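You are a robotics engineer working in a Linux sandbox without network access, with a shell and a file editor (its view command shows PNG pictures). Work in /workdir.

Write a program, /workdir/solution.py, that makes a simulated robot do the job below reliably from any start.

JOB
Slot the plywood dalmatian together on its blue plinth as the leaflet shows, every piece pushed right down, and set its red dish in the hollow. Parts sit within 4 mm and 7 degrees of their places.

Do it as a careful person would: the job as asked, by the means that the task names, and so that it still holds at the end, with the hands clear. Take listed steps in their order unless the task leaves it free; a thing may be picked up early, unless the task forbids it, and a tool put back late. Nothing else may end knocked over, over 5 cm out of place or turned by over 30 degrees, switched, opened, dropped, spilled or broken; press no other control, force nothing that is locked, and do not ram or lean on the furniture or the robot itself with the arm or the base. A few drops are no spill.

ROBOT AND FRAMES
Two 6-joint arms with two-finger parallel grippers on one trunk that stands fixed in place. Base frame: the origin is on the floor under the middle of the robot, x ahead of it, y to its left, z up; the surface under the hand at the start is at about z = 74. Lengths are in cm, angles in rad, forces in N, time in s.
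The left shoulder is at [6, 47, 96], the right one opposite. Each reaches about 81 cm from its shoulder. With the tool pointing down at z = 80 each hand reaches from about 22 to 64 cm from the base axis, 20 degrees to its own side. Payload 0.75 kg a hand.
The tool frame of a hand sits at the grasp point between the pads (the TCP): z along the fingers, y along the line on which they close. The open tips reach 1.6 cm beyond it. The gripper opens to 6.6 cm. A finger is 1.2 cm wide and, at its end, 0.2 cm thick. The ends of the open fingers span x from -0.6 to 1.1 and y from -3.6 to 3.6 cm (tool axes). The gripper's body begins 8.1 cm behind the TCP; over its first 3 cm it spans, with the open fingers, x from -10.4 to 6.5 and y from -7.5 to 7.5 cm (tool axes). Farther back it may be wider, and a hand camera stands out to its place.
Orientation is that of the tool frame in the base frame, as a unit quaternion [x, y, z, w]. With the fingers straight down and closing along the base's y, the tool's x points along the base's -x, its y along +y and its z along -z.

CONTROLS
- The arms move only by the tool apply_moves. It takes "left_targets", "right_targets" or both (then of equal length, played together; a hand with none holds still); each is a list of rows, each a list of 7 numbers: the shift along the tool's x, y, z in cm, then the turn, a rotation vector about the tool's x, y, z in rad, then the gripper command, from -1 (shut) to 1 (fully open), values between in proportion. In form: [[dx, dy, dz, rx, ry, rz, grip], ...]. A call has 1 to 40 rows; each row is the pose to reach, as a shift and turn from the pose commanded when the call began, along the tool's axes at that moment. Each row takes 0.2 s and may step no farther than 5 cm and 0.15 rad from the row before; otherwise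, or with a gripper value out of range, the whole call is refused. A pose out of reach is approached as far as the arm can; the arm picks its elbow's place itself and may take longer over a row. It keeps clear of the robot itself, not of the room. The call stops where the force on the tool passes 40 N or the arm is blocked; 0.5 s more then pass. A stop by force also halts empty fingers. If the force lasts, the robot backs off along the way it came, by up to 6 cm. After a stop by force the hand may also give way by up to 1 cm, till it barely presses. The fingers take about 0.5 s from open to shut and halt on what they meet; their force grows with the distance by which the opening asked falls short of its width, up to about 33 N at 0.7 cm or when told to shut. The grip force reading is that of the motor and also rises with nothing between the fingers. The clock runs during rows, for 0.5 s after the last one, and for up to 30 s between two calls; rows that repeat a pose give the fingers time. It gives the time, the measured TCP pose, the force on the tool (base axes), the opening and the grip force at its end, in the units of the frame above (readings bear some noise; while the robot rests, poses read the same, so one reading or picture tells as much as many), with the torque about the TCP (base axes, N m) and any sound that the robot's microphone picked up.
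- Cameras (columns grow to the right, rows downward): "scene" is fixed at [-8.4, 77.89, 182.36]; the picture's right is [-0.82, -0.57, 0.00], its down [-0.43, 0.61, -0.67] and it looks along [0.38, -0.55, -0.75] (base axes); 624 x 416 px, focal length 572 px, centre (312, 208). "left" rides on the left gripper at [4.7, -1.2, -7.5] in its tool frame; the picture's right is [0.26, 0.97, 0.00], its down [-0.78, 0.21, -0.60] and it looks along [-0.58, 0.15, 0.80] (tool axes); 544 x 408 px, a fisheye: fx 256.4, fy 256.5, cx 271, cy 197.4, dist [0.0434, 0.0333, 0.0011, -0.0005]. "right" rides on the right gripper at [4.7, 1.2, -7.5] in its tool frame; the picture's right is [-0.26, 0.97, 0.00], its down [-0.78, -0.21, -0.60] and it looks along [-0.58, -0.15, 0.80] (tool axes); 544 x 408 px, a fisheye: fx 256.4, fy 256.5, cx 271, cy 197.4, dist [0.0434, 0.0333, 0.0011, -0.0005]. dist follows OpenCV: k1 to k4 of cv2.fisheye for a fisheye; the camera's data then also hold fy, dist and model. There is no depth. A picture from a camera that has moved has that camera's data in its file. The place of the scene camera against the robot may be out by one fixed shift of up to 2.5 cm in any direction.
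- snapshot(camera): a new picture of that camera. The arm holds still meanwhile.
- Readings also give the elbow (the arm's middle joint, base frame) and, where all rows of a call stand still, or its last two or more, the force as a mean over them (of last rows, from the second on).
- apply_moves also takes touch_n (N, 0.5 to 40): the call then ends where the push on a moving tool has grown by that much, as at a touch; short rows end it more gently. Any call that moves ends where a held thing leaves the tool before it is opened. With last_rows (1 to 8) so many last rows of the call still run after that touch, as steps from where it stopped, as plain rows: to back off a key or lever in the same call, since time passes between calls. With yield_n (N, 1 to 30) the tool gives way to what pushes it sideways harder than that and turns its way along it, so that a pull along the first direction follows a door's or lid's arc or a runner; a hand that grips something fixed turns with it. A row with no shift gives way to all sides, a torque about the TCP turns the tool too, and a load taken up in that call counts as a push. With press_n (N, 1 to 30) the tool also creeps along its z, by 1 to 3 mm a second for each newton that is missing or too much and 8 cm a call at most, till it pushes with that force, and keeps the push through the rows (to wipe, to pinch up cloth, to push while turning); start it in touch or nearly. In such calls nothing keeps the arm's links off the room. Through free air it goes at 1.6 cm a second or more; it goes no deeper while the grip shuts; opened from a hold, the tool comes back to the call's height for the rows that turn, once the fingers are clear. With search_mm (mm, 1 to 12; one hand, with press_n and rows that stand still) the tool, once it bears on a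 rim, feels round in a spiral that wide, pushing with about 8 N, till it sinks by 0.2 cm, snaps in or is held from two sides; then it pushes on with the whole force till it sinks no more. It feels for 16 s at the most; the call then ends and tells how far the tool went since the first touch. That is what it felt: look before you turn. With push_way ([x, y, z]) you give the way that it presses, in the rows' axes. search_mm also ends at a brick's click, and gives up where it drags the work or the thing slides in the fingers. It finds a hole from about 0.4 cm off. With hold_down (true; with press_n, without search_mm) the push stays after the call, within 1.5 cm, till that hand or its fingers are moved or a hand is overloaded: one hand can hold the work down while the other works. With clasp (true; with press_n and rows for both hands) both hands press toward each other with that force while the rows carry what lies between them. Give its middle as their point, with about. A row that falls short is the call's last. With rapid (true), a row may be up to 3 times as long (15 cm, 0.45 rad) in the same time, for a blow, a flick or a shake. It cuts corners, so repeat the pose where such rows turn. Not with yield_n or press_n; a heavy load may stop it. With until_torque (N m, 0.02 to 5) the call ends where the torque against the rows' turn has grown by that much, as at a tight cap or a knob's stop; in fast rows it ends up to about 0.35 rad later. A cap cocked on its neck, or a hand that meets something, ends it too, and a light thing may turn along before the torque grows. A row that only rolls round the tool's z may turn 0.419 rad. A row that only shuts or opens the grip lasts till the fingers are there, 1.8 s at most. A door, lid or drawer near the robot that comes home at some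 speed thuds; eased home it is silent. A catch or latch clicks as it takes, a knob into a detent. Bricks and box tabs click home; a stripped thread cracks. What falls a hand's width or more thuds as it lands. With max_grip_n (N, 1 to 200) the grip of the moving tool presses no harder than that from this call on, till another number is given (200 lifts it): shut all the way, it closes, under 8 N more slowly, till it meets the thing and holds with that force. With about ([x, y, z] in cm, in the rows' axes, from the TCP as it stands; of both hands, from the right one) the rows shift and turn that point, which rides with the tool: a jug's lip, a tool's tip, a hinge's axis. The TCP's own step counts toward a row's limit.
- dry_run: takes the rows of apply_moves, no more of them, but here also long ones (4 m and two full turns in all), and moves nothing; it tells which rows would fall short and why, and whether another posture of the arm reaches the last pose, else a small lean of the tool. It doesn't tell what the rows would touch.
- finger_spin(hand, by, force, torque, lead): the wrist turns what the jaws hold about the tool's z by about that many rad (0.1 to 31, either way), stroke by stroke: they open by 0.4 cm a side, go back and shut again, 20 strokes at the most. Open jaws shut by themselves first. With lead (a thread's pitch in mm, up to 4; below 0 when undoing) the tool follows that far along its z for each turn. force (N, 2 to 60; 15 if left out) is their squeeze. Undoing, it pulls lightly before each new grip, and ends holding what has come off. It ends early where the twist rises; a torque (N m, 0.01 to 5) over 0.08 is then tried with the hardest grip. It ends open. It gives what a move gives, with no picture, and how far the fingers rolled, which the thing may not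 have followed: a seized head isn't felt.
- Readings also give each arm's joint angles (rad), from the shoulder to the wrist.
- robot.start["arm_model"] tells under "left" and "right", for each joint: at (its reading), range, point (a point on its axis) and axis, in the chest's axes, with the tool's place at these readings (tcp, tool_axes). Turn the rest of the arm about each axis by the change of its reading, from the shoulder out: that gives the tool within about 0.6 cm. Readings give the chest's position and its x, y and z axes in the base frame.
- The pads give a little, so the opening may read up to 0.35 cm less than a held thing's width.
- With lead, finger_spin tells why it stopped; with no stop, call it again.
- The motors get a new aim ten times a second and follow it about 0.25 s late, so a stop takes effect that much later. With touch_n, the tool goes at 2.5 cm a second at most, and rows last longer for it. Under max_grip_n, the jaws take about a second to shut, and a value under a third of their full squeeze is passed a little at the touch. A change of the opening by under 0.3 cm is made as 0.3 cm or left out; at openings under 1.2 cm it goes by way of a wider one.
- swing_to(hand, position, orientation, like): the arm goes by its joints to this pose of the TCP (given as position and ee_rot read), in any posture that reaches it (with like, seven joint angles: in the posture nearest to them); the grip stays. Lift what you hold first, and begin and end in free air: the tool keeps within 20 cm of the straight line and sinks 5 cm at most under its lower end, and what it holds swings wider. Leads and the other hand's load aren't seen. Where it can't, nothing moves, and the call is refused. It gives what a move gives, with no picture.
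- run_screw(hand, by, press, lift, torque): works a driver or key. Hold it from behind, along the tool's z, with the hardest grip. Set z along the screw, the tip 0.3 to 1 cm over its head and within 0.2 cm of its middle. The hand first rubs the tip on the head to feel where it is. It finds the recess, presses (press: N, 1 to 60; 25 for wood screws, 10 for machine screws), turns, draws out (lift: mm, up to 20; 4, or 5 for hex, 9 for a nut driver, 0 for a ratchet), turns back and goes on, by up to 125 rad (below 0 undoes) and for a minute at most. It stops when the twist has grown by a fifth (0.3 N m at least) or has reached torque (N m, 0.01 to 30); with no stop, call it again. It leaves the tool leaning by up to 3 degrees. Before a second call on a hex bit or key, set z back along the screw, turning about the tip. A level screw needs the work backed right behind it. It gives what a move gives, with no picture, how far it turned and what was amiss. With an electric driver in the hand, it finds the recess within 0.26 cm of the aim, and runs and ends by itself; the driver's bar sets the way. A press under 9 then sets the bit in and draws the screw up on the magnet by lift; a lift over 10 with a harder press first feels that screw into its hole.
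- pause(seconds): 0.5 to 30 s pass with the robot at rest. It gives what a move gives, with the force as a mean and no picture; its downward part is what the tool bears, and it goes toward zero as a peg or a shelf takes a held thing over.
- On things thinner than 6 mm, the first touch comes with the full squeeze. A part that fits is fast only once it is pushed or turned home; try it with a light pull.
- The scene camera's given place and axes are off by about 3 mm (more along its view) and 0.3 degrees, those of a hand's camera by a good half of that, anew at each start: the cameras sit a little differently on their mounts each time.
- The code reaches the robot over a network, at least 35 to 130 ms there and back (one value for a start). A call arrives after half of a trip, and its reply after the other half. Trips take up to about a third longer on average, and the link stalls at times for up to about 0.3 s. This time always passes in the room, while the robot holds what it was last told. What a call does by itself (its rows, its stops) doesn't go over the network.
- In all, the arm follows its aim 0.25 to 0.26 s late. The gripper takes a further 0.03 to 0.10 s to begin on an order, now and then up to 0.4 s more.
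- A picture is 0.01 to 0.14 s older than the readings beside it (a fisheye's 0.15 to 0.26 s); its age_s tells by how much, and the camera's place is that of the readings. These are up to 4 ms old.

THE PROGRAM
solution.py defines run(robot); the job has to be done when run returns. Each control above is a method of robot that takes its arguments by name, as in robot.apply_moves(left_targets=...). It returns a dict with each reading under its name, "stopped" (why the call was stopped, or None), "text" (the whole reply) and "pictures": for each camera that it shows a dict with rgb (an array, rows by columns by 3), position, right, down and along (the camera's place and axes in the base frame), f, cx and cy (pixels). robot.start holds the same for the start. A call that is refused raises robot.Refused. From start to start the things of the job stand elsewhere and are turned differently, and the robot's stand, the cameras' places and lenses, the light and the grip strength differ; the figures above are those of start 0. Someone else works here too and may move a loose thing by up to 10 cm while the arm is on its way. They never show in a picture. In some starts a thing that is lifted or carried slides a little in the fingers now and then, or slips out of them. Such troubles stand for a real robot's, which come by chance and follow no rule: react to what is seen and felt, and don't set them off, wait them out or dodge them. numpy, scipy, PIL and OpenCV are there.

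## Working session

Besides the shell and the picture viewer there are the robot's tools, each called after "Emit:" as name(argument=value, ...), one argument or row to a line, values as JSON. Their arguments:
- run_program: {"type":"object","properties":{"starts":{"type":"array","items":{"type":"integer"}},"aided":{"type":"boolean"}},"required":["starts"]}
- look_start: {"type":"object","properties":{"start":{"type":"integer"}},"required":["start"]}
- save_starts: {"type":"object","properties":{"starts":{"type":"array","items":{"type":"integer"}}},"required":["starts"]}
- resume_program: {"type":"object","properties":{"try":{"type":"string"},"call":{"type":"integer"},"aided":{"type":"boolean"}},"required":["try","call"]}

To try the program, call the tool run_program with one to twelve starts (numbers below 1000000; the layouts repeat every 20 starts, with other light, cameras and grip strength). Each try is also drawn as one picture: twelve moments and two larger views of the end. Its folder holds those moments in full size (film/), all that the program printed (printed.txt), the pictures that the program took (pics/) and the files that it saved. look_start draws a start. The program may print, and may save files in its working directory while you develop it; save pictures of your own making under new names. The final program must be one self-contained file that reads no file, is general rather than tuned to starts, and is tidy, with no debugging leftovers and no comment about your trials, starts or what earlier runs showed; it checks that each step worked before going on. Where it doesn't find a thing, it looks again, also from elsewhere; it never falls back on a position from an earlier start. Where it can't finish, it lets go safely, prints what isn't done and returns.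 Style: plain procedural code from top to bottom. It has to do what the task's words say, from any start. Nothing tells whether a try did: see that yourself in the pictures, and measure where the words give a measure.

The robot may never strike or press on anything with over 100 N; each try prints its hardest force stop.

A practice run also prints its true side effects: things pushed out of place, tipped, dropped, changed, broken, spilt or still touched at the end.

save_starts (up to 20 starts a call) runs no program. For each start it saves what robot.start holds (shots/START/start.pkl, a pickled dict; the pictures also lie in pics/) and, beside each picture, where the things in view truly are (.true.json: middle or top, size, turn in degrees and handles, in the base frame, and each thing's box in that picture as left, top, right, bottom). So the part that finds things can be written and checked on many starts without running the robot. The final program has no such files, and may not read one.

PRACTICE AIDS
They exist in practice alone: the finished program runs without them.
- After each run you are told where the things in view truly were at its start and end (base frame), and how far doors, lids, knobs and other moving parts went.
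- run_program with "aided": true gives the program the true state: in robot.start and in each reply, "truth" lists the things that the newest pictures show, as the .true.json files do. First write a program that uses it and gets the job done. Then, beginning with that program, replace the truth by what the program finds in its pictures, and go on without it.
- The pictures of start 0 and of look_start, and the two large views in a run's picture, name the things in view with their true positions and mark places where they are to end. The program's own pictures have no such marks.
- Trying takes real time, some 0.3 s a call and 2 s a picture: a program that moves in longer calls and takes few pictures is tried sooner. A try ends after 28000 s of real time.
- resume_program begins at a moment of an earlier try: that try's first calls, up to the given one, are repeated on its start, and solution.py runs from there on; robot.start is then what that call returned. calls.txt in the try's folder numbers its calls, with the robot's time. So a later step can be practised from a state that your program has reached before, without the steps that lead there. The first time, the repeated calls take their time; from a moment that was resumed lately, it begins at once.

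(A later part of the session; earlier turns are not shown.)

```bash
cd /workdir; sed -n 311,620p dev/p8_build.py; cat dev/t4.py dev/tlog.py dev/mk.sh
```

```text
    return True


def tool_for(name, board, goal, height=0.0):
    """The tool's pose that has the held piece this high above the goal, a pose on the board."""
    return raised(board_pose(board) @ goal @ inv(PIECES[name]['pose']), height)


def held_points(name):
    return apply(PIECES[name]['pose'], joint_points(name))


def rims_of(name, board):
    return JOINTS[kind_of(name)][1] if board == 'plinth' else [1.2]


def past_rims(name, board):
    """The height under which a piece has surely passed all rims."""
    return min(rims_of(name, board)[-1] - 0.23, 0.9 if 'legs' in name else 0.7)


def lowest(name, board):
    """How low a piece is pressed. The bone is left to slide the last bit, as a push on it would tip the head."""
    return 0.15 if (name, board) == ('bone', 'plinth') else -0.5


def can_set(name, board, seat):
    """Whether the hand still holds the piece, and so that it has the reach and the room to set it there."""
    hand, others = hand_for(name), cloud_now()
    tools = [tool_for(name, board, seat, height) for height in (0, rims_of(name, board)[0] + 0.35)]
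    turned = np.linalg.norm(gap(PIECES[name]['grip'], inv(PIECES[name]['pose']))[3:])
    return (holding(name) and turned < np.radians(25 if board == 'plinth' else 60)
            and arm_room(hand, tools[0], others) > -0.5 and spare_reach(hand, np.array(tools)).min() > -0.3)


def aim(robot, name, board, seat, most_misfit=1.6):
    """Looks at the held piece and at what it slots into. Gives its seat as that now stands, or None."""
    hand, receivers = hand_for(name), STEPS[name][2] if board == 'plinth' else ()
    if not holding(name):
        return None
    view = take_view(robot, hand)
    see_held(view, name)
    result = see_board(view, board, receivers)
    if result is None:
        DEBUG('  dog None', view)
        return None
    if not can_set(name, board, seat):
        DEBUG('  CANNOT SET', view)
        return None
    if any(PIECES[other]['amiss'] and (result['found'][other] < 0.5 or misfit(other) > most_misfit)
           for other in receivers):
        DEBUG('  RECEIVER AMISS', view)
        return None
    shifts = [apply(result['poses'][other] @ inv(PIECES[other]['seat']), point) - point
              for other, point in zip(receivers, apply(seat, joint_points(name)))]
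    DEBUG('  dog', view, result, np.array(shifts).ravel()[:, None].T, off_goal(name, board, seat).ravel()[:, None].T, [round(float(result['found'][o]),2) for o in receivers])
    return pose(np.minimum(np.mean(shifts, 0), (np.inf, np.inf, 0))) @ seat if shifts else seat


def lower(robot, name, board, goal, top, bottom):
    """Lowers the held piece step by step. Gives the height at which it caught on something, or None."""
    hand, reached = hand_for(name), top
    for height in np.linspace(top, bottom, int(np.ceil((top - bottom) / 0.85)) + 1)[1:]:
        for attempt in range(3):
            before = reached
            target = np.clip(reached - 0.9, lowest(name, board) - 0.3, height) if attempt else height
            glide(robot, hand, tool_for(name, board, goal, target), held_points(name), free=False)
            if attempt or name == 'backbone':
                see_held(take_view(robot, hand), name)
            reached = off_goal(name, board, goal)[:, 2].max()
            DEBUG('down', target, off_goal(name, board, goal).ravel()[:, None].T, FORCE(hand))
            if reached < height + 0.25 or ARMS[hand]['force'][2] > CATCH_FORCE or (attempt and reached > before - 0.2):
                break
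        if reached > height + 0.25 or not holding(name):
            return reached
    return None


def feel_round(robot, hand):
    """Presses the held thing lightly on the rim that it stands on, and feels round until it sinks."""
    arm = ARMS[hand]
    reply = robot.apply_moves(**{hand + '_targets': [[0, 0, 0, 0, 0, 0, -1]] * 2}, press_n=6, search_mm=4,
                              push_way=(-arm['read'][2, :3]).tolist())
    note_readings(reply)
    forget_command(arm)
    if not reply['stopped']:
        # The spiral leaves the command off to one side; a stop at a touch brings it back to the hand.
        go(robot, hand, raised(tool_now(hand), -1.5), 0.3, free=False, touch_n=2)


def press_home(robot, name, board, goal):
    glide(robot, hand_for(name), tool_for(name, board, goal, lowest(name, board)), held_points(name), free=False)
    DEBUG('press', off_goal(name, board, goal).ravel()[:, None].T, FORCE(hand_for(name)))


def ease_off(robot, name, board, goal):
    """Takes the load off the piece, so that neither it nor the hand springs aside when the fingers open."""
    hand, points = hand_for(name), held_points(name)
    eased = tool_for(name, board, goal, off_goal(name, board, goal)[:, 2].max() + 0.12)
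    glide(robot, hand, eased, points, free=False)
    settle(robot, hand, eased, points, 0.1, 4, free=False)
    DEBUG('relaxed', off_goal(name, board, goal).ravel()[:, None].T, FORCE(hand))


def feed(robot, name, board, seat):
    """Feeds the held piece past one rim after the other and presses it home. Tells whether it may be let go."""
    hand, piece, rims = hand_for(name), PIECES[name], rims_of(name, board)
    travel(robot, hand, within_reach(hand, tool_for(name, board, seat, rims[0] + 2.2)))
    goal, height = aim(robot, name, board, seat), rims[0] + 0.35
    if goal is None or np.abs(off_goal(name, board, goal)[:, :2]).max() > 3:
        return False
    glide(robot, hand, tool_for(name, board, goal, height), held_points(name))
    while piece['misses'] < len(AIMS):
        goal = aim(robot, name, board, seat, 0.95 if height < rims[0] else 1.6)
        if goal is None:
            return False
        goal = pose(np.r_[AIMS[piece['misses']], 0]) @ goal
        settle(robot, hand, tool_for(name, board, goal, height), held_points(name), 0.09, 5, hop=0.7)
        DEBUG('settled', height, off_goal(name, board, goal).ravel()[:, None].T, len(LOG))
        below = max([rim + 0.3 for rim in rims if rim + 0.7 < height] + [0])
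        caught = lower(robot, name, board, goal, height, max(below, lowest(name, board)))
        if caught is None and below > 0:
            height = below
            continue
        low = max(past_rims(name, board), rims[-1] - 0.7 if piece['misses'] > 1 else 0)
        if name == 'dish' and caught is not None and caught > low and holding(name):
            feel_round(robot, hand)
            DEBUG('FELT', caught, off_goal(name, board, goal).mean(0))
            caught = off_goal(name, board, goal)[:, 2].mean()
        if caught is None or caught < low:
            press_home(robot, name, board, goal)
            goal = aim(robot, name, board, seat)
            if goal is None or np.abs(off_goal(name, board, goal)[:, :2]).max() > 0.55:
                DEBUG('BESIDE')
                return False
            caught = off_goal(name, board, goal)[:, 2].max()
            if caught < low:
                ease_off(robot, name, board, goal)
                return True
            DEBUG('NOT HOME', caught)
        DEBUG('MISS', caught)
        piece['misses'], height = piece['misses'] + 1, max(caught, rims[-1]) + 0.35
        glide(robot, hand, tool_for(name, board, goal, height), held_points(name), hop=0.7, free=False)
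    return False


def let_go(robot, name, board, seat):
    """Opens the fingers and draws them up off the piece."""
    hand, grip = hand_for(name), inv(PIECES[name]['pose'])
    set_grip(robot, hand, clearing(name))
    PIECES[name].update(on=board, pose=seat, amiss=False)
    go(robot, hand, raised(tool_now(hand), lift_clear(name, grip) + 1), 0.7, free=False)


def set_on(robot, name, board, seat):
    """Slots the held piece into the plinth or its rack and lets go. Tells whether it went in."""
    hand, piece = hand_for(name), PIECES[name]
    piece['misses'] = 0
    for _ in range(3):
        if piece['misses'] == len(AIMS) or not can_set(name, board, seat):
            break
        take_turn(robot, hand)
        if feed(robot, name, board, seat):
            let_go(robot, name, board, seat)
            return True
        if not (holding(name) and regain(robot, hand, board, 7)):
            break
    return False


def put_back(robot, name):
    """Returns the held piece to its rack. If it won't go into its slot, it is set down on it."""
    hand = hand_for(name)
    rack, place = hand + ' rack', racked(hand + ' rack', name)
    DEBUG('PUT BACK', name)
    if set_on(robot, name, rack, place):
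        return
    if holding(name):
        T = leaned_in(hand, board_pose(rack) @ place @ PIECES[name]['grip'])
        travel(robot, hand, within_reach(hand, raised(T, 5)))
        go(robot, hand, T, 0.5, free=False, touch_n=7)
        let_go(robot, name, rack, place)
    DEBUG('LOST', name, len(LOG), tool_now(hand)[:3, 3])
    PIECES[name]['on'] = None


# ---------------------------------------------------------------- the job

def fetch(robot, name):
    """Readies the plinth for a piece and lifts the piece from its rack. Tells whether the arm can get it there."""
    piece, way = PIECES[name], arrange(robot, name)
    DEBUG('=====', name, way and (way['tilt'], round(float(way['reach']), 1), way['grip'][:3, 3]), LAST['clock'], len(LOG))
    if way is None:
        return False
    piece.update(grip=way['grip'], seat=way['seat'])
    if not inspect(robot, name):
        piece['on'] = None
    elif spare_reach(hand_for(name), pose_of(name) @ way['grip']) > -2 and pick(robot, name):
        put_back(robot, name)
    return True


def straighten(robot, name):
    """Pushes a piece on the plinth squarely down, or lifts it if it stands on a rim. Tells whether that can be done."""
    hand, piece = hand_for(name), PIECES[name]
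    T, others = pose_of(name) @ piece['grip'], [other for other in pieces_on('plinth') if other != name]
    later = cloud_of([(other, pose_of(other)) for other in others if list(STEPS).index(other) > list(STEPS).index(name)])
    lift = name in ('dish', 'bone') or off_goal(name, 'plinth', piece['seat'])[:, 2].max() > past_rims(name, 'plinth')
    DEBUG('STRAIGHTEN', name, off_seat(name, piece['pose']), lift)
    if (spare_reach(hand, T) < 0 or arm_room(hand, T, later, finger_boxes(clearing(name))) < -0.3
            or (lift and any(name in STEPS[other][2] for other in others))):
        return False
    set_grip(robot, hand, clearing(name))
    if lift:
        pick(robot, name)
    elif grasp(robot, name):
        press_home(robot, name, 'plinth', piece['seat'])
        ease_off(robot, name, 'plinth', piece['seat'])
        let_go(robot, name, 'plinth', piece['seat'])
    return True


def recover(robot, name):
    """Looks for a lost piece in its seat, then in its rack, and for the dish all round. Tells whether it was found."""
    piece, rack = PIECES[name], hand_for(name) + ' rack'
    piece.update(on='plinth', pose=piece['seat'])
    if inspect(robot, name):
        return True
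    piece.update(on=None, done=False)
    if name == 'dish':
        return any(spot_dish(view) for hand in HANDS[::-1] for view in look_round(robot, hand, VIEWPOINTS))
    piece.update(on=rack, pose=racked(rack, name))
    if not inspect(robot, name):
        piece['on'] = None
    return piece['on'] is not None


def advance(robot, name):
    """Does the next thing that a piece needs. Tells whether there was anything left to try."""
    piece = PIECES[name]
    if piece['on'] is None:
        return recover(robot, name)
    if piece['on'] in (*RACKS, 'table'):
        return fetch(robot, name)
    if piece['on'] in HANDS:
        if not set_on(robot, name, 'plinth', piece['seat']):
            put_back(robot, name)
    elif not inspect(robot, name):
        piece['on'] = None
    elif misfit(name) < piece['allowed']:
        piece.update(pose=piece['seat'], done=True, amiss=False)
    else:
        piece.update(allowed=min(piece['allowed'] + 0.1, 0.85), amiss=True)
        return straighten(robot, name)
    return True


def undone():
    return [name for name in STEPS if PIECES[name]['amiss'] or not PIECES[name]['done']]


def assemble(robot):
    """Works through the leaflet, going back to any piece that has been disturbed since it was set."""
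    passed_over = set()
    while set(undone()) - passed_over:
        name = (pieces_on('left') + pieces_on('right') + [name for name in undone() if name not in passed_over])[0]
        piece = PIECES[name]
        STEP(name)  # DEBUG
        piece['tries'] += 1
        if (piece['tries'] > 20 and piece['on'] not in HANDS) or not advance(robot, name):
            DEBUG('FAILED', name, piece['on'], piece['done'])
            if not (piece['done'] or is_set(name)):
                return
            piece.update(on='plinth', pose=piece['seat'], done=True, amiss=True)
            passed_over.add(name)


def review(robot):
    """Looks the dog over from both sides; if it doesn't show, each piece is in doubt. Tells whether all is well."""
    DEBUG('##### review', len(LOG) - 1)
    fits = [see_board(view, 'plinth') for hand in HANDS for view in look_round(robot, hand, VIEWPOINTS[1:3])]
    for result in fits: DEBUG('review', result, result and {n: (round(float(result['found'][n]), 2), round(float(misfit(n)), 1)) for n in result['found']})
    if not any(fits):
        for piece in PIECES.values():
            piece['amiss'] = True
    return not undone()


def build(robot):
    start_arms(robot.start)
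    start_world()
    try:
        if survey(robot):
            assemble(robot)
            for _ in range(3):
                if not all(piece['done'] for piece in PIECES.values()) or review(robot):
                    break
                assemble(robot)
        else:
            print('Not found:', ', '.join(board for board in BOARDS if board not in WORLD['known']))
    except robot.Refused as refusal:
        print('The robot refused a move:', refusal)
    for name in pieces_on('left') + pieces_on('right'):
        put_back(robot, name)
    for hand in HANDS:
        park(robot, hand)
    print('Not done: ' + ', '.join(undone()) if undone() else 'The dog is built and its dish is set.')
    DEBUG('DONE', undone(), LAST['clock'])

CURRENT=[None]
def STEP(name):
    if CURRENT[0]!=name:
        CURRENT[0]=name
        pickle.dump((ARMS,WORLD,PIECES),open(f'state_{len(LOG)-1}.pkl','wb'))
        DEBUG('#####',name,len(LOG)-1)
main=build


import pickle, time, traceback
np.set_printoptions(precision=2,suppress=True,linewidth=200)
LOG=[]; OUT=open('debug.txt','w'); LAST={}; FITS=[]
def DEBUG(*a):
    out=[]
    for x in a:
        if isinstance(x,dict) and 'picture' in x: out.append(f'#{len(LOG)-1}')
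        elif isinstance(x,dict) and 'hits' in x:
            out.append(f"[{int(x['hits'].sum())}/{int(x['count'].sum())}]")
        elif isinstance(x,np.ndarray) and x.shape==(6,): out.append(str(x*[1,1,1,57.3,57.3,57.3]))
        elif isinstance(x,float): out.append(f'{x:.2f}')
        else: out.append(str(x))
    print(*out,file=OUT,flush=True)
_fit=fit
def fit(view,camera,sigma,bodies,wanted,loose=(),search=True):
    r=_fit(view,camera,sigma,bodies,wanted,loose,search)
    names={id(s):n for n,s in SHAPES.items()}
    FITS.append(dict(i=len(LOG)-1,hand=view.get('hand'),pivot=view['pivot'],mount=ARMS[view['hand']]['mount'],opening=ARMS[view['hand']]['opening'],camera=camera,sigma=sigma,bodies=[(names[id(s)],T) for s,T in bodies],wanted=list(wanted),loose=list(loose),search=search,pixel=r.get('pixel'),hit=r.get('hit'),hits=r['hits'],count=r['count'],out=r['camera']))
    return r
def FORCE(h): return LAST[h+'_force']
def TRUTH(robot,name=None):
    r=robot.r.snapshot(camera='scene')
    return [(t['name'],t['centre'],t['yaw'],t['tilt']) for t in r.get('truth',[]) if name is None or t['name'].split()[-1] in name]
class Spy:
    def __init__(s,robot): s.r=robot; s.start=robot.start; s.Refused=robot.Refused; LOG.append(('start',dict(robot.start),{})); s.tag=''
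    def __getattr__(s,name):
        f=getattr(s.r,name)
        def g(**kw):
            r=f(**kw); LOG.append(('snap '+s.tag if name=='snapshot' else name,dict(r),{h:ARMS[h]['command'].copy() for h in ARMS}))
            if name!='snapshot': LAST.update(r)
            if name=='apply_moves':
                odd=[l for l in r['text'].split('\n') if ': [' not in l and 'width' not in l and 'grasp_force' not in l and 'clock' not in l and 'stops so far' not in l]
                if odd: DEBUG('NOTE',len(LOG)-1,r['stopped'],odd)
            return r
        return g
def run(robot):
    try: main(Spy(robot))
    except Exception: DEBUG(traceback.format_exc())
    finally: pickle.dump(LOG,open('log.pkl','wb')); pickle.dump(FITS,open('fits.pkl','wb'))
cd /workdir/dev; cat p0_head.py p1_vision.py p2_arm.py p3_parts.py p4_motion.py p5_world.py p6_plan.py $(ls p7_*.py 2>/dev/null) p8_build.py tlog.py $1 > ../solution.py; python3 -m py_compile ../solution.py
```

```bash
cd /workdir; ls; ls tries | tail -30; cat dev/sum.sh dev/show.py dev/ev.py; cat /tmp/rot.py
```

```text
__pycache__
debug.txt
dev
pics
runs
shots
solution.py
start0
for d in /workdir/runs/$1_*; do echo "--- $d"; grep -E "${2:-=====|MISS|None|NOTE|Error|PUSH|FIND|FOUND|LOST|PUT|FAILED|STRAI|DONE}" $d/debug.txt | sed 's/np.float64//g' | cut -c1-${W:-190} | head -${N:-70}; done
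# usage: show.py RUN ZOOM idx...
import sys,os
if os.path.exists('/tmp/x.png'): os.remove('/tmp/x.png')
exec(open('/workdir/dev/off.py').read())
run=sys.argv[1]; L=pickle.load(open(f'/workdir/runs/{run}/log.pkl','rb')); F=pickle.load(open(f'/workdir/runs/{run}/fits.pkl','rb'))
ims=[]; z=float(sys.argv[2])
for a in sys.argv[3:]:
    i=int(a); g={}
    for f in F:
        if f['i']==i and f['pixel'] is not None:
            g[tuple(f['wanted'])]=f; print(i,f['search'],' '.join(f"{f['bodies'][k][0][:7]} {int(f['hits'][k])}/{int(f['count'][k])}" for k in f['wanted']))
    res={k:np.concatenate([f[k] for f in g.values()]) for k in ('pixel','hit')} if g else {}
    im=overlay({'picture':list(L[i][1]['pictures'].values())[0]},res,z,rot=False,crop=(0,0,544,int(os.environ.get('H',300)))); cv2.putText(im,a,(5,20),0,.7,(255,255,0),2); ims.append(im)
montage(ims,min(len(ims),2 if len(ims)<=4 else 3))
# usage: ev.py RUN first last hand names...
import pickle,numpy as np,sys
run,a,b,h=sys.argv[1],int(sys.argv[2]),int(sys.argv[3]),sys.argv[4]
L=pickle.load(open(f'/workdir/runs/{run}/log.pkl','rb'))
for i,(t,r,c) in enumerate(L):
    if a<=i<=b:
        if t!='apply_moves': print(i,'snap'); continue
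        print(i,r[h+'_position'],r[h+'_force'],r[h+'_gripper_width'],*[f"| {n} {x['centre']} y{x['yaw']:.0f} t{x['tilt']}" for n in sys.argv[5:] for x in r.get('truth',[]) if n in x['name'].split()[-1:] or x['name']==n],'STOP' if r['stopped'] else '')
import pickle,sys,numpy as np
src=''.join(open(f'/workdir/dev/{f}').read() for f in ['p0_head.py','p1_vision.py','p2_arm.py','p3_parts.py'])
exec(src)
WORLD.update(front=0.0,back=np.inf)
def test(run,idxs):
    LOG=pickle.load(open(f'runs/{run}/log.pkl','rb')); FITS=pickle.load(open(f'runs/{run}/fits.pkl','rb'))
    for i in idxs:
        F=[f for f in FITS if f['i']==i][0]
        pic=LOG[i][1]['pictures'][F['hand']]
        view=make_view(pic,F['mount'],F['opening'])
        bodies=[(SHAPES[n],T) for n,T in F['bodies']]; k=F['wanted'][0]
        tool=F['camera']@inv(F['mount']); out=[]
        for a in (0,-60,-40,-20,20,40,60):
            P=tool@pose((0.4,0,0.8)); b=list(bodies); b[k]=(b[k][0],P@pose(rotation=turn('y',a))@inv(P)@b[k][1])
            slip=4
            sigma=np.r_[0.1*slip,0.1,0.1*slip,np.radians([0.5,1.5*8,0.5])]
            r=fit(view,F['camera'],np.zeros(6),b,[k],[(P,[k],sigma)])
            g=gap(P,r['bodies'][k][1]@inv(bodies[k][1])@P)
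            out.append(f"{a}:{r['hits'][k]:.0f}/{r['count'][k]:.0f}({g[0]:.1f},{g[2]:.1f},{g[4]*57.3:.0f})")
        print(run,i,F['bodies'][k][0],' '.join(out))
test('026_start18',[543,547,549,552,558])
test('026_start14',[283,321,347]); test('026_start11',[390,507]); test('026_start12',[535,612])ls: cannot access 'tries': No such file or directory
```

```bash
cd /workdir; N=14 W=150 sh dev/sum.sh 028 "NOT HOME|BESIDE|CANNOT SET|RECEIVER AMISS|TIGHT|STRAIGHTEN|PUT BACK|LOST|FAILED|FIND|dog None|NOTE|DONE"
```

```text
--- /workdir/runs/028_start100
BESIDE
STRAIGHTEN backbone [0.25 0.   0.02 0.39 0.27 0.48] False
FAILED backbone plinth True
DONE [] 1133.00
--- /workdir/runs/028_start101
DONE [] 1114.90
--- /workdir/runs/028_start102
FIND plinth [ 40.59  -1.51 303.48]
NOTE 130 stopped in row 2 (right hand): it sank and bears again, or is held from two sides; the commanded pose is now the measured one ['stopped in ro
NOTE 373 stopped in row 1 (right hand): the force on the tool passed its limit at 40 N (the readings are from after the stop); the commanded pose is n
DONE [] 1047.10
--- /workdir/runs/028_start103
FIND plinth [32.6   0.29 34.24]
DONE [] 964.20
--- /workdir/runs/028_start104
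NOTE 112 stopped in row 2 (right hand): it sank and bears again, or is held from two sides; the commanded pose is now the measured one ['stopped in ro
DONE [] 1028.80
--- /workdir/runs/028_start106
NOT HOME 0.45
NOTE 118 stopped in row 2 (right hand): it sank and bears again, or is held from two sides; the commanded pose is now the measured one ['stopped in ro
BESIDE
DONE [] 1023.90
--- /workdir/runs/028_start107
NOTE 83 stopped in row 21 (right hand): the held thing left the tool; the commanded pose is now the measured one ['stopped in row 21 (right hand): the
PUT BACK dish
LOST dish 84 [ 32.17 -17.74  83.46]
NOTE 103 stopped in row 5 (right hand): the force on the tool passed its limit at 45 N (the readings are from after the stop); the commanded pose is n
NOTE 110 stopped in row 1 (right hand): the force on the tool passed its limit at 41 N (the readings are from after the stop); the commanded pose is n
NOTE 123 stopped in row 7 (right hand): the held thing left the tool; the commanded pose is now the measured one ['stopped in row 7 (right hand): the 
PUT BACK dish
LOST dish 124 [ 33.88 -21.43  86.41]
FAILED dish table False
DONE ['dish', 'front legs', 'hind legs', 'backbone', 'large rib a', 'large rib b', 'large rib c', 'small rib a', 'small rib b', 'collar', 'rump', 'tai
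--- /workdir/runs/028_start108
NOT HOME 1.69
DONE [] 1012.40
--- /workdir/runs/028_start109
NOTE 92 stopped in row 2 (right hand): the force on the tool changed by as much as was asked; the commanded pose now lies on the row's line, as far al
STRAIGHTEN collar [-0.14  0.   -0.37 -1.95 -4.9  -0.46] False
DONE [] 1003.60
--- /workdir/runs/028_start110
NOTE 79 stopped in row 2 (right hand): it sank and bears again, or is held from two sides; the commanded pose is now the measured one ['stopped in row
DONE [] 988.40
--- /workdir/runs/028_start112
FIND plinth [ 40.23  -1.3  259.96]
DONE [] 1431.60
--- /workdir/runs/028_start118
  dog None #101
FIND plinth [ 33.48  -0.41 363.93]
  dog None #114
FIND plinth [ 33.45  -0.5  363.97]
  dog None #125
FIND plinth [ 33.38  -0.48 363.83]
PUT BACK dish
  dog None #136
  dog None #140
  dog None #144
NOTE 148 stopped in row 12 (right hand): the force on the tool changed by as much as was asked; the commanded pose now lies on the row's line, as far 
LOST dish 151 [ 33.47 -26.32  82.32]
FIND plinth [ 33.3   -0.5  363.79]
FIND plinth [ 33.43  -0.51 363.71]
```

```bash
cd /workdir; grep -l "held thing left" runs/*/debug.txt; grep -H "held thing left" runs/*/debug.txt | cut -c1-120; cat /tmp/dg.py; sed -n 1,70p runs/028_start107/debug.txt | cut -c1-220
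```

```text
runs/020_start0/debug.txt
runs/022_start10/debug.txt
runs/028_start107/debug.txt
runs/020_start0/debug.txt:NOTE 268 stopped in row 4 (right hand): the held thing left the tool; the commanded pose is no
runs/020_start0/debug.txt:NOTE 282 stopped in row 15 (right hand): the held thing left the tool; the commanded pose is n
runs/022_start10/debug.txt:NOTE 193 stopped in row 32 (right hand): the held thing left the tool; the commanded pose is 
runs/028_start107/debug.txt:NOTE 83 stopped in row 21 (right hand): the held thing left the tool; the commanded pose is 
runs/028_start107/debug.txt:NOTE 123 stopped in row 7 (right hand): the held thing left the tool; the commanded pose is 
import pickle,numpy as np,glob,re
rows=[]
for d in sorted(glob.glob('/workdir/runs/019_*')+glob.glob('/workdir/runs/02[0-9]_*')):
    try: L=pickle.load(open(d+'/log.pkl','rb'))
    except Exception: continue
    cur=None
    for k,(t,r,c) in enumerate(L):
        if t!='apply_moves': continue
        w,f=r['right_gripper_width'],r['right_grasp_force']
        tr=[x for x in r.get('truth',[]) if 'dish' in x['name']]
        if 3.5<w<4.8 and f>8:
            if cur is None: cur=dict(run=d[14:],k=k,w=[],f=f,t0=r['clock'],dz=[])
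            cur['w'].append(w)
            if tr: cur['dz'].append(round(r['right_position'][2]-tr[0]['centre'][2],1))
        elif cur:
            print(cur['run'],cur['k'],'w',cur['w'][0],cur['w'][min(1,len(cur['w'])-1)],min(cur['w']),cur['w'][-1],'f',cur['f'],'dz',cur['dz'][:5],'dur',round(r['clock']-cur['t0']),'SLIP' if w<3.5 else ''); cur=None
survey [[ 44.28   5.11 338.68]
 [ 43.24  36.85 270.52]
 [ 46.04 -27.83 251.8 ]] 24.00 63.00
##### dish 18
   shove [-0.08 -0.25  0.12] [-0.01 -0.75] [-3.7, 4.8, 2.4]
   shove [-0.29 -0.36  0.33] [-0.4  -1.74] [5.1, 0.3, -3.0]
   shove [-0.05 -0.12  0.32] [-0.41 -2.11] [5.1, -0.2, -3.6]
   shove [ 0.09 -0.15  0.36] [-0.09 -2.7 ] [3.0, 1.2, -4.0]
   shove [ 0.09 -0.18  0.33] [ 0.27 -3.41] [2.8, 1.3, -2.9]
   shove [ 0.11 -0.09  0.29] [ 0.59 -3.81] [2.8, 1.0, -3.9]
   shove [-0.03 -0.11  0.14] [ 0.62 -4.19] [0.1, 2.9, -1.8]
   shove [-0.12  0.1  -0.14] [ 0.29 -3.73] [-2.3, 7.2, 2.6]
   shove [-0.01  0.03 -0.12] [ 0.25 -3.63] [-2.2, 6.2, 1.7]
   shove [-0.15  0.03 -0.1 ] [-0.08 -3.41] [-0.3, 5.5, 1.5]
   shove [-0.01 -0.05 -0.04] [-0.06 -3.57] [-3.1, 6.3, 2.0]
   shove [ 0.06 -0.05  0.  ] [ 0.08 -3.78] [-1.4, 5.9, 1.5]
   shove [ 0.06 -0.01 -0.04] [ 0.21 -3.86] [-2.0, 6.7, 2.2]
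   shove [-0.03  0.01 -0.03] [ 0.14 -3.8 ] [-2.1, 7.5, 3.0]
   shove [ 0.18 -0.07  0.1 ] [ 0.53 -4.18] [-1.6, 7.8, 2.3]
   shove [ 0.11  0.11 -0.1 ] [ 0.64 -3.88] [-3.3, 7.2, 1.6]
   shove [-0.03  0.01  0.01] [ 0.57 -3.82] [-2.8, 8.0, 1.9]
PUSH 42 left ((-13.3, 6.5, 90), np.float64(9.0)) [0] [ 44.23   5.18 338.71] [ 2.9  -8.34 38.39] [ 3.41 -8.65 37.38] [0.86]
   shove [-0.44  0.56  0.1 ] [-0.46  0.73] [-5.3, -5.8, 1.7]
   shove [-0.58  0.79  0.11] [-0.94  1.84] [-8.3, -10.1, 1.1]
   shove [-0.31  0.59  0.1 ] [-0.95  2.85] [-8.5, -9.2, 2.0]
   shove [-0.12  0.17 -0.03] [-1.02  3.1 ] [-8.1, -9.9, 1.7]
   shove [-0.02 -0.03 -0.02] [-1.12  2.99] [-5.6, -7.7, 1.5]
   shove [-0.09 -0.   -0.09] [-1.35  2.86] [-7.6, -11.9, 1.2]
PUSH 56 right ((4.5, -6.5, -90), np.float64(3.75)) [0] [ 44.15  -3.96 376.38] [-0.24  3.74  7.41] [-0.11  4.01  9.45] [3.76]
   shove [-0.16 -0.24  0.8 ] [-0.06 -0.33] [9.7, -3.6, -5.1]
   shove [-0.88 -0.79  0.54] [-1.29 -0.83] [11.7, -3.4, -4.3]
   shove [-1.13 -0.99  0.22] [-2.84 -1.48] [11.1, -1.5, -2.6]
   shove [-0.89 -0.67 -0.06] [-4.2  -1.76] [10.8, -0.1, -0.5]
   shove [-0.49 -0.19 -0.16] [-5.24 -1.43] [9.7, 1.4, 0.9]
   shove [-0.28 -0.04 -0.16] [-5.96 -1.03] [10.5, 0.8, 0.3]
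   shove [-0.17  0.05 -0.17] [-6.51 -0.59] [9.6, 1.1, 1.7]
   shove [ 0.09  0.18 -0.12] [-6.57 -0.22] [9.2, 1.2, 1.9]
PUSH 74 left ((15, 0, 0), np.float64(6.75)) [20] [ 42.77  -0.27 386.05] [-6.75  0.    0.  ] [-6.86 -0.21  0.41] [0.88]
===== dish (20, 24.6, array([ 0.02, -0.14,  2.05])) 181.30 75
rack #77 [549/633] 0.94 False
at grip [-0.02  0.14 -0.07 -0.06 -0.25  0.01]
opening 4.23
  held #82 [116/143] 0.08 0.73 [ 0.    0.02  0.06  2.94  0.11 -0.14]
NOTE 83 stopped in row 21 (right hand): the held thing left the tool; the commanded pose is now the measured one ['stopped in row 21 (right hand): the held thing left the tool; the commanded pose is now the measured one'
PUT BACK dish
LOST dish 84 [ 32.17 -17.74  83.46]
   refit dish 0.03 1 0.03 [-0.01  0.01  0.   -0.11 -0.09  0.  ]
   refit dish 0.03 3 0.02 [ 0.08 -0.1  -0.11  1.95  2.25 -0.  ]
  AMISS dish #85 0.03 159.96
placed #85 [169/352] 0.03 [-0.03  0.    0.   -0.09 -0.43  0.  ]
   refit dish 0.04 1 0.04 [-0.   -0.   -0.    0.01 -0.13 -0.  ]
   refit dish 0.04 3 0.04 [ 0.05  0.05  0.12 -1.33  0.32 -0.  ]
  AMISS dish #87 0.04 154.20
placed #87 [159/365] 0.04 [-0.01 -0.   -0.01  0.02 -0.21 -0.  ]
   refit dish 0.02 1 0.02 [ 0.    0.   -0.    0.    0.02  0.  ]
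   refit dish 0.02 3 0.02 [-0.09 -0.07  0.01  0.8  -0.92  0.  ]
  AMISS dish #89 0.02 146.80
placed #89 [205/391] 0.02 [-0.01  0.    0.01 -0.04 -0.19  0.  ]
   refit dish 0.03 1 0.02 [-0.    0.01  0.01 -0.15 -0.15  0.  ]
   refit dish 0.03 3 0.06 [-0.07 -0.3  -0.85 -2.17  0.19 -0.  ]
  AMISS dish #91 0.03 159.36
placed #91 [173/361] 0.03 [-0.01  0.   -0.01 -0.05 -0.11 -0.  ]
   dish? #96 1.20 0 0 0.87 [57/65] [ 33.84 -21.84  75.24] [0.   0.01]
===== dish (20, 18.2, array([-0.07,  0.12,  2.05])) 238.50 97
   dish? #98 1.20 0 0 0.94 [171/182] [ 34.   -21.88  75.38] [ 0.01 -0.01]
NOTE 103 stopped in row 5 (right hand): the force on the tool passed its limit at 45 N (the readings are from after the stop); the commanded pose is now the measured one ['stopped in row 5 (right hand): the force on the 
at grip [-0.14  0.16 -0.78 -0.94 -0.53 -0.04]
NO GRASP 6.54
===== dish (20, 18.6, array([-0.07,  0.12,  2.05])) 257.40 106
   dish? #106 1.20 0 0 0.97 [175/180] [ 34.01 -21.92  75.37] [ 0.   -0.01]
```

```bash
cd /workdir; python3 dev/ev.py 028_start107 72 128 right dish
```

```text
72 [23.58, -38.95, 103.84] [0.6, 1.0, 0.7] 0.0 | dish [38.7, -31.1, 76.4] y-109 t0 
73 [23.58, -38.95, 103.83] [0.5, -0.1, 0.6] 0.0 | dish [38.7, -31.1, 76.4] y-109 t0 
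74 snap
75 [23.58, -38.97, 103.83] [-0.3, 0.3, -0.1] 0.0 | dish [38.7, -31.1, 76.4] y-109 t0 
76 [38.84, -30.41, 79.64] [0.9, 0.3, 2.4] 6.6 | dish [38.7, -31.1, 76.4] y-109 t0 
77 snap
78 [38.85, -30.92, 79.89] [3.1, 3.0, -3.5] 6.6 | dish [38.7, -31.1, 76.4] y-109 t0 
79 [38.98, -31.01, 78.23] [0.6, 1.2, 3.2] 6.6 | dish [38.7, -31.1, 76.4] y-109 t0 
80 [39.03, -31.24, 78.21] [1.2, -0.9, 4.3] 4.23 | dish [38.7, -31.2, 76.4] y-108 t0 
81 [38.72, -31.38, 80.52] [-1.3, -1.0, -3.5] 4.23 | dish [38.4, -31.3, 78.7] y-110 t2 
82 snap
83 [32.22, -18.15, 83.17] [-1.6, -1.7, -0.4] 0.0 | dish [33.8, -22.1, 75.2] y-31 t0 STOP
84 [28.21, -11.71, 80.99] [0.9, 1.6, 2.5] 6.6 | dish [33.8, -22.1, 75.2] y-31 t0 
85 snap
86 [25.0, -14.26, 82.8] [3.0, 3.5, -1.9] 6.6 | dish [33.8, -22.1, 75.2] y-31 t0 
87 snap
88 [31.33, -9.73, 82.63] [-5.0, -3.8, 0.3] 6.6 | dish [33.8, -22.1, 75.2] y-31 t0 
89 snap
90 [28.27, -11.78, 80.89] [1.4, 0.3, 1.9] 6.6 | dish [33.8, -22.1, 75.2] y-31 t0 
91 snap
92 [36.38, -26.88, 103.25] [4.9, 3.3, 0.7] 6.6 | dish [33.8, -22.1, 75.2] y-31 t0 
93 [37.67, -32.72, 103.6] [4.1, 1.5, 1.2] 6.6 | dish [33.8, -22.1, 75.2] y-31 t0 
94 snap
95 [29.99, -14.3, 102.55] [1.2, 1.0, 2.7] 6.6 | dish [33.8, -22.1, 75.2] y-31 t0 
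96 snap
97 [34.22, -22.01, 78.92] [1.3, 2.0, 1.7] 6.6 | dish [33.8, -22.1, 75.2] y-31 t0 
98 snap
99 [34.24, -22.01, 77.89] [-2.9, -0.6, 18.0] 6.49 | dish [33.8, -22.1, 75.2] y-31 t0 
100 [34.28, -21.99, 77.84] [-7.5, -1.8, 29.3] 6.43 | dish [33.8, -22.1, 75.2] y-31 t0 
101 [34.3, -21.98, 77.79] [-8.5, -3.1, 35.3] 6.41 | dish [33.8, -22.1, 75.2] y-31 t0 
102 [34.31, -21.99, 77.8] [-9.6, -4.9, 37.1] 6.41 | dish [33.8, -22.1, 75.2] y-31 t0 
103 [34.18, -22.02, 77.85] [-3.8, -2.2, 4.6] 6.54 | dish [33.8, -22.1, 75.2] y-31 t0 STOP
104 [34.27, -21.84, 77.82] [0.5, 1.7, -0.1] 5.95 | dish [33.8, -22.1, 75.2] y-31 t0 
105 [34.01, -22.19, 78.67] [0.4, 0.4, -2.6] 5.95 | dish [33.8, -22.1, 75.2] y-31 t0 
106 snap
107 [34.39, -21.96, 77.86] [-10.0, -6.9, 21.1] 6.43 | dish [33.8, -22.1, 75.2] y-31 t0 
108 [34.42, -21.98, 77.86] [-9.1, -4.7, 31.6] 6.41 | dish [33.8, -22.1, 75.2] y-31 t0 
109 [34.43, -21.99, 77.86] [-9.3, -4.7, 38.7] 6.39 | dish [33.8, -22.1, 75.2] y-31 t0 
110 [34.35, -22.01, 77.9] [-2.5, -1.0, 5.8] 6.51 | dish [33.8, -22.1, 75.2] y-31 t0 STOP
111 [34.36, -21.94, 77.83] [-4.6, -1.3, 20.0] 6.46 | dish [33.8, -22.1, 75.2] y-31 t0 
112 [34.19, -22.12, 76.93] [1.0, 1.9, 2.0] 5.87 | dish [33.8, -22.1, 75.2] y-31 t0 
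113 [33.66, -22.46, 78.02] [-1.4, -0.1, -2.9] 5.87 | dish [33.8, -22.1, 75.2] y-31 t0 
114 snap
115 [33.82, -22.49, 78.16] [-1.7, -2.4, -1.9] 6.56 | dish [33.8, -22.1, 75.2] y-31 t0 
116 [33.81, -22.2, 76.56] [-0.8, 0.8, 6.9] 6.53 | dish [33.8, -22.1, 75.2] y-31 t0 
117 [33.87, -22.31, 76.85] [-2.1, 2.3, -3.9] 6.53 | dish [33.8, -22.1, 75.2] y-31 t0 
118 [33.88, -22.31, 76.87] [-3.5, 0.7, -5.1] 6.54 | dish [33.8, -22.1, 75.2] y-31 t0 
119 [33.91, -22.33, 76.93] [-3.3, -0.4, -5.6] 6.53 | dish [33.8, -22.1, 75.2] y-31 t0 
120 [34.47, -22.49, 77.29] [-1.0, 0.8, 0.4] 4.17 | dish [34.0, -22.0, 75.2] y-31 t0 
121 [34.49, -22.25, 79.99] [0.8, 2.2, -4.5] 4.17 | dish [34.1, -21.8, 77.9] y-31 t1 
122 snap
123 [34.0, -21.88, 86.05] [-1.4, -1.4, -0.4] 0.0 | dish [33.8, -21.8, 76.2] y7 t95 STOP
124 [28.3, -11.87, 80.28] [1.1, 0.8, 2.0] 6.56 | dish [33.8, -21.8, 76.2] y7 t95 
125 snap
126 [24.87, -14.07, 83.21] [4.2, 4.5, -2.1] 6.56 | dish [33.8, -21.8, 76.2] y7 t95 
127 snap
128 [31.21, -9.78, 82.17] [-0.8, 0.1, 2.4] 6.56 | dish [33.8, -21.8, 76.2] y7 t95 
```

```bash
cd /workdir; python3 /tmp/dg.py | cut -c1-150 | tail -90
```

```text
021_start0 130 w 4.22 4.22 4.13 4.13 f 12.3 dz [1.9, 1.8, 2.1, 2.1, 2.0] dur 27 
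021_start10 117 w 4.25 4.25 4.13 4.13 f 14.3 dz [2.1, 2.1, 2.3, 2.2, 2.3] dur 206 
021_start12 286 w 4.19 4.19 4.13 4.13 f 12.7 dz [1.8, 1.8, 1.8, 1.7, 1.8] dur 67 
021_start12 321 w 4.29 4.29 4.13 4.13 f 14.2 dz [1.7, 1.6, 1.8, 1.8, 1.7] dur 108 
021_start12 382 w 4.32 4.32 4.32 4.32 f 13.2 dz [1.8, 1.7, 1.8, 1.8, 1.8] dur 19 
021_start13 150 w 4.26 4.22 4.21 4.21 f 12.8 dz [1.8, 1.8, 2.0, 2.1, 2.1] dur 27 
021_start14 75 w 4.25 4.22 4.14 4.14 f 14.5 dz [1.8, 1.8, 1.9, 1.9, 1.9] dur 23 
021_start16 176 w 4.23 4.15 4.15 4.15 f 13.0 dz [1.9, 1.9, 1.6, 1.6, 1.6] dur 22 
021_start18 102 w 4.15 4.15 4.11 4.11 f 15.5 dz [1.7, 1.7, 1.9, 1.8, 1.9] dur 30 
021_start4 105 w 4.25 4.25 4.2 4.2 f 12.3 dz [1.9, 1.9, 1.9, 1.9, 1.9] dur 23 
021_start6 155 w 4.26 4.22 4.14 4.14 f 16.0 dz [1.9, 2.0, 1.8, 1.7, 1.7] dur 19 
021_start7 81 w 4.25 4.14 4.14 4.14 f 15.3 dz [2.0, 2.1, 1.8, 1.8, 1.8] dur 32 
021_start8 73 w 4.24 4.14 4.13 4.13 f 12.0 dz [2.0, 1.9, 2.0, 2.1, 2.0] dur 16 
021_start9 81 w 4.23 4.18 4.12 4.12 f 14.2 dz [1.7, 1.7, 1.7, 1.6, 1.5] dur 437 
022_start10 78 w 4.21 4.21 4.13 4.13 f 19.7 dz [1.8, 1.7, 2.3, 2.3, 2.3] dur 25 
022_start10 96 w 4.1 4.1 4.1 4.1 f 19.5 dz [2.2, 2.3, 2.2, 2.2, 2.2] dur 30 
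022_start10 118 w 4.1 4.1 4.1 4.1 f 19.6 dz [2.2, 2.3, 2.3, 2.3, 2.2] dur 66 
022_start10 151 w 4.1 4.1 4.1 4.1 f 19.1 dz [2.0, 2.0, 2.1, 2.0, 2.1] dur 34 
022_start10 171 w 4.1 4.1 4.1 4.1 f 19.5 dz [1.9, 1.9, 1.3, 1.3, 1.4] dur 28 
022_start10 190 w 4.13 4.13 4.13 4.13 f 20.0 dz [1.8, 1.7] dur 10 SLIP
022_start3 66 w 4.22 4.2 4.12 4.12 f 15.8 dz [1.9, 2.1, 2.5, 2.5, 2.5] dur 24 
022_start3 86 w 4.12 4.12 4.12 4.12 f 17.5 dz [2.2, 2.3, 2.2, 2.2, 2.2] dur 20 
022_start3 105 w 4.12 4.12 4.12 4.12 f 18.2 dz [2.5, 2.5, 2.6, 2.5, 2.5] dur 76 
022_start3 140 w 4.11 4.11 4.11 4.12 f 18.4 dz [2.3, 2.3, 2.3, 2.3, 2.3] dur 20 
022_start3 159 w 4.12 4.12 4.12 4.12 f 18.2 dz [2.6, 2.5, 2.1, 2.1, 2.0] dur 38 
022_start3 179 w 4.12 4.12 4.12 4.12 f 16.1 dz [2.0, 2.0, 2.4, 2.5, 2.5] dur 33 
022_start4 115 w 4.24 4.17 4.14 4.14 f 18.4 dz [1.8, 1.9, 1.8, 1.9, 1.8] dur 21 
022_start4 132 w 4.12 4.12 4.11 4.12 f 18.7 dz [2.0, 2.0, 2.0, 2.0, 1.9] dur 27 
022_start4 151 w 4.11 4.11 4.11 4.12 f 19.3 dz [1.9, 1.9, 2.0, 1.9, 1.9] dur 69 
022_start4 183 w 4.18 4.18 4.14 4.14 f 17.7 dz [2.0, 2.0, 2.0, 2.0, 2.0] dur 15 
022_start4 203 w 4.12 4.12 4.11 4.11 f 18.9 dz [1.8, 1.9, 1.7, 1.7, 1.8] dur 42 
022_start4 231 w 4.28 4.28 4.2 4.2 f 17.9 dz [2.0, 2.1, 2.1, 2.0, 2.0] dur 26 
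022_start9 84 w 4.21 4.15 4.15 4.15 f 18.5 dz [1.7, 1.7, 1.5, 1.5, 1.6] dur 24 
022_start9 104 w 4.41 4.41 4.41 4.41 f 18.8 dz [1.0, 0.9, 1.0, 0.9, 1.0] dur 19 
022_start9 122 w 4.29 4.26 4.12 4.12 f 19.3 dz [1.1, 1.2, 1.2, 1.2, 1.1] dur 40 
022_start9 147 w 4.44 4.44 4.44 4.44 f 19.1 dz [1.0, 1.0, 1.0, 1.0, 1.0] dur 17 
022_start9 166 w 4.12 4.12 4.12 4.12 f 19.8 dz [1.2, 1.2, 1.3, 1.4, 1.3] dur 37 
022_start9 187 w 4.29 4.29 4.12 4.12 f 18.8 dz [1.7, 1.6, 1.5, 1.5, 1.5] dur 56 
023_start0 48 w 4.22 4.19 4.19 4.19 f 17.4 dz [1.7, 1.8, 2.2, 2.3, 2.2] dur 28 
023_start1 102 w 4.21 4.12 4.12 4.12 f 18.9 dz [1.7, 1.8, 1.9, 1.9, 1.9] dur 24 
023_start10 76 w 4.21 4.13 4.13 4.13 f 19.3 dz [1.8, 1.7, 2.3, 2.4, 2.4] dur 42 
023_start12 136 w 4.16 4.13 4.13 4.13 f 17.9 dz [1.9, 2.0, 1.8, 1.9, 1.8] dur 26 
023_start2 118 w 4.22 4.22 4.22 4.22 f 17.7 dz [1.9, 1.9, 1.4, 1.5, 1.5] dur 18 
023_start3 66 w 4.25 4.24 4.12 4.12 f 15.5 dz [2.0, 2.0, 2.5, 2.5, 2.5] dur 48 
023_start4 117 w 4.24 4.24 4.18 4.18 f 17.7 dz [1.8, 1.8, 1.9, 1.9, 1.9] dur 20 
023_start5 102 w 4.25 4.22 4.1 4.1 f 17.4 dz [1.9, 2.0, 2.1, 2.1, 2.0] dur 40 
023_start6 95 w 4.22 4.22 4.19 4.19 f 18.9 dz [2.0, 2.0, 1.7, 1.7, 1.8] dur 25 
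023_start7 85 w 4.25 4.21 4.1 4.14 f 17.9 dz [1.8, 1.8, 1.6, 1.6, 1.6] dur 18 
023_start8 71 w 4.19 4.13 4.13 4.13 f 19.0 dz [2.0, 2.0, 2.1, 2.0, 2.1] dur 20 
023_start9 89 w 4.23 4.18 4.15 4.15 f 17.4 dz [1.7, 1.6, 1.5, 1.6, 1.5] dur 25 
025_start10 86 w 4.21 4.13 4.13 4.13 f 19.6 dz [1.8, 1.7, 2.4] dur 12 
025_start10 113 w 4.1 4.1 4.1 4.1 f 19.3 dz [1.8, 1.8, 2.3, 2.3, 2.2] dur 40 
025_start10 135 w 4.1 4.1 4.1 4.1 f 19.6 dz [1.9, 2.0, 2.0] dur 6 
025_start3 64 w 4.24 4.18 4.18 4.18 f 15.8 dz [2.0, 2.0, 2.5] dur 7 
025_start3 90 w 4.24 4.24 4.15 4.15 f 16.1 dz [1.7, 1.8, 2.5, 2.5, 2.5] dur 38 
025_start3 120 w 4.14 4.14 4.14 4.14 f 17.9 dz [2.6, 2.7, 2.5] dur 6 
025_start9 90 w 4.21 4.21 4.21 4.21 f 18.4 dz [1.7, 1.7, 1.7] dur 6 
025_start9 115 w 4.41 4.41 4.41 4.44 f 18.0 dz [1.2, 1.2, 1.0, 1.1, 1.1] dur 24 
025_start9 133 w 4.38 4.38 4.38 4.38 f 18.8 dz [1.1, 1.1, 1.2] dur 7 
025_start9 158 w 4.15 4.15 4.15 4.15 f 19.1 dz [1.3, 1.3, 1.0, 1.2, 1.2] dur 29 
025_start9 178 w 4.44 4.44 4.44 4.44 f 17.8 dz [1.0, 1.0, 1.2] dur 7 
025_start9 204 w 4.41 4.41 4.41 4.41 f 17.9 dz [1.1, 1.1, 0.9, 1.0, 1.0] dur 28 
025_start9 224 w 4.41 4.41 4.41 4.41 f 18.3 dz [1.0, 1.0, 1.1] dur 6 
026_start11 125 w 4.22 4.22 4.1 4.1 f 22.0 dz [2.5, 2.5, 2.4, 2.4, 2.4] dur 40 
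026_start12 138 w 4.16 4.13 4.13 4.13 f 17.7 dz [1.9, 1.9, 1.8, 1.8, 1.8] dur 22 
026_start13 132 w 4.24 4.16 4.14 4.14 f 18.7 dz [1.8, 1.8, 2.1, 2.1, 2.0] dur 25 
026_start14 77 w 4.22 4.14 4.11 4.14 f 17.5 dz [1.8, 1.8, 1.9, 1.9, 1.9] dur 48 
026_start15 130 w 4.25 4.13 4.13 4.13 f 19.9 dz [2.0, 2.0, 2.0, 2.0, 2.0] dur 30 
026_start16 148 w 4.23 4.12 4.12 4.12 f 18.8 dz [1.8, 1.8, 1.6, 1.6, 1.5] dur 19 
026_start17 179 w 4.16 4.12 4.12 4.12 f 17.7 dz [1.8, 1.9, 2.0, 2.0, 2.0] dur 30 
026_start18 107 w 4.22 4.22 4.11 4.11 f 18.9 dz [1.7, 1.7, 1.8, 1.9, 1.9] dur 25 
026_start19 216 w 4.24 4.12 4.12 4.12 f 18.3 dz [2.1, 2.1, 1.7, 1.7, 1.7] dur 31 
026_start20 114 w 4.22 4.15 4.12 4.12 f 17.1 dz [1.9, 1.8, 2.0, 2.0, 2.1] dur 18 
026_start29 91 w 4.21 4.21 4.12 4.12 f 18.0 dz [1.9, 1.9, 1.7, 1.7, 1.8] dur 21 
026_start5 53 w 4.22 4.22 4.13 4.13 f 19.0 dz [1.9, 1.9, 2.1, 2.0, 2.0] dur 26 
028_start100 116 w 4.18 4.18 4.16 4.16 f 18.5 dz [1.7, 1.8, 2.0, 2.0, 2.0] dur 24 
028_start101 130 w 4.18 4.18 4.16 4.16 f 20.9 dz [1.7, 1.8, 1.8, 1.8, 1.8] dur 30 
028_start102 120 w 4.16 4.16 4.12 4.12 f 19.4 dz [1.8, 1.9, 1.7, 1.5, 1.5] dur 30 
028_start103 66 w 4.25 4.25 4.22 4.22 f 18.5 dz [2.1, 2.1, 2.6, 2.5, 2.5] dur 23 
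028_start104 102 w 4.24 4.16 4.11 4.11 f 18.7 dz [1.8, 1.8, 1.8, 1.8, 1.8] dur 28 
028_start106 100 w 4.18 4.16 4.11 4.11 f 18.9 dz [1.9, 2.0, 1.7, 1.7, 1.7] dur 37 
028_start107 80 w 4.23 4.23 4.23 4.23 f 19.4 dz [1.8, 1.8] dur 9 SLIP
028_start107 120 w 4.17 4.17 4.17 4.17 f 19.2 dz [2.1, 2.1] dur 6 SLIP
028_start108 63 w 4.23 4.23 4.22 4.22 f 18.9 dz [2.0, 2.0, 2.1, 2.1, 2.0] dur 20 
028_start109 80 w 4.25 4.18 4.11 4.11 f 19.3 dz [1.7, 1.7, 1.5, 1.5, 1.5] dur 44 
028_start110 67 w 4.21 4.21 4.1 4.1 f 21.3 dz [1.8, 1.7, 2.3, 2.3, 2.3] dur 36 
028_start112 142 w 4.15 4.15 4.12 4.12 f 17.7 dz [1.6, 1.6, 1.8, 1.8, 1.8] dur 22 
028_start118 95 w 4.26 4.23 4.15 4.15 f 18.5 dz [1.7, 1.7, 1.9, 1.9, 1.9] dur 139 
028_start118 181 w 4.29 4.29 4.15 4.15 f 18.8 dz [1.6, 1.7, 1.7, 1.9, 1.9] dur 150 
028_start118 264 w 4.29 4.29 4.23 4.23 f 19.4 dz [1.6, 1.6, 1.7, 1.9, 1.8] dur 42 
```

```bash
cd /workdir; grep -B12 -A3 "held thing left" runs/020_start0/debug.txt | cut -c1-200; echo; grep -B8 -A3 "held thing left" runs/022_start10/debug.txt | cut -c1-200
```

```text
   shove [-0.64 -0.23 -0.22] [-3.5  0.7] [11.0, -4.1, -0.6]
   shove [-0.6  -0.22 -0.4 ] [-5.    1.06] [10.4, -4.4, 1.1]
   shove [-0.49 -0.1  -0.5 ] [-6.3   1.47] [11.2, -3.7, 1.6]
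   shove [-0.15  0.05 -0.57] [-6.81  1.77] [10.4, -1.8, 2.9]
   shove [-0.08  0.08 -0.64] [-7.13  2.05] [10.2, -3.5, 2.7]
   shove [-0.22  0.08 -0.7 ] [-7.86  2.48] [11.5, -3.2, 3.0]
PUSH 259 left ((15, 4.8, 0), -20, np.float64(4.5)) [23] [ 42.92   1.23 368.09] [-4.38  0.96 15.17] [-4.05  0.88 10.91] [1.99]
===== dish (20, 24.7, array([-0.02, -0.14,  2.05])) 535.00 260
rack #262 [488/603 s32 d[0.03 0.05 0.05 0.58 0.57 0.2 ]] 0.87 False
at grip [ 0.12  0.14 -0.01 -0.12  0.58 -0.37]
opening 4.22
  held #267 [90/109 s0 d[0.05 0.02 0.11 0.64 1.   0.49]] 3 0.80 [ 0.1  -0.04  0.1   2.77 -0.13  0.09]
NOTE 268 stopped in row 4 (right hand): the held thing left the tool; the commanded pose is now the measured one ['stopped in row 4 (right hand): the held thing left the tool; the commanded pose is no
LOST dish 269 [ 37.7  -32.26  84.59]
placed #270 [263/428 s5 d[0.09 0.21 0.21 3.56 2.66 0.6 ]] 0.13 [-0.07 -0.28 -0.84 -6.18  1.69  0.  ]
placed #272 [289/454 s3 d[0.11 0.19 0.28 2.94 3.4  0.6 ]] 0.17 [-0.01 -0.37 -0.56 -0.86  1.79  0.  ]
placed #274 [330/483 s4 d[0.11 0.17 0.32 3.97 5.99 0.6 ]] 0.20 [-0.22 -0.28 -0.28  2.39 -2.58  0.  ]
rack #276 [472/587 s18 d[0.03 0.05 0.05 0.62 0.65 0.2 ]] 0.84 False
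===== dish (20, 24.8, array([-0.02, -0.14,  2.05])) 576.60 277
rack #277 [476/591 s15 d[0.02 0.05 0.05 0.61 0.61 0.2 ]] 0.85 False
at grip [ 0.12 -0.1   0.03  0.6   0.26  0.26]
opening 4.16
  held #281 [78/104 s0 d[0.04 0.02 0.07 0.76 0.69 0.49]] 1 0.74 [ 0.09  0.01  0.06  1.37 -0.01  0.08]
NOTE 282 stopped in row 15 (right hand): the held thing left the tool; the commanded pose is now the measured one ['stopped in row 15 (right hand): the held thing left the tool; the commanded pose is 
LOST dish 283 [ 35.71 -18.42  84.51]
placed #284 [270/426 s1 d[0.12 0.17 0.22 2.36 2.59 0.6 ]] 0.16 [ 0.   -0.42 -0.8  -0.52  4.11  0.  ]
placed #286 [280/456 s1 d[0.11 0.19 0.27 3.97 3.47 0.6 ]] 0.14 [-0.01 -0.26 -0.65 -3.1   2.83 -0.  ]

relaxed [[ 0.   -0.04  0.21 -0.   -0.04  0.21  0.   -0.05  0.23  0.01 -0.04  0.23]] [-0.3, -2.0, -4.9]
[('toy dog dish', [37.8, -24.8, 76.4], -85.0, 0)]
===== dish (30, 22.8, array([-0.08, -0.43,  1.95])) 383.60 187
rack #187 [422/592] 0.91 False
at grip [-0.11 -0.02 -0.14 -0.29 -0.18 -0.33]
opening 4.13
  held #192 [97/129] 1 0.74 [-0.04  0.02  0.17  1.55  0.22  0.26]
##### trial 5 [ 0.04 -0.09]
NOTE 193 stopped in row 32 (right hand): the held thing left the tool; the commanded pose is now the measured one ['stopped in row 32 (right hand): the held thing left the tool; the commanded pose is 
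SET False [('blue dog plinth', [36.4, 0.0, 75.4], 13.0, 0), ('toy dog dish', [26.9, -12.7, 75.2], 29.0, 0)]
```

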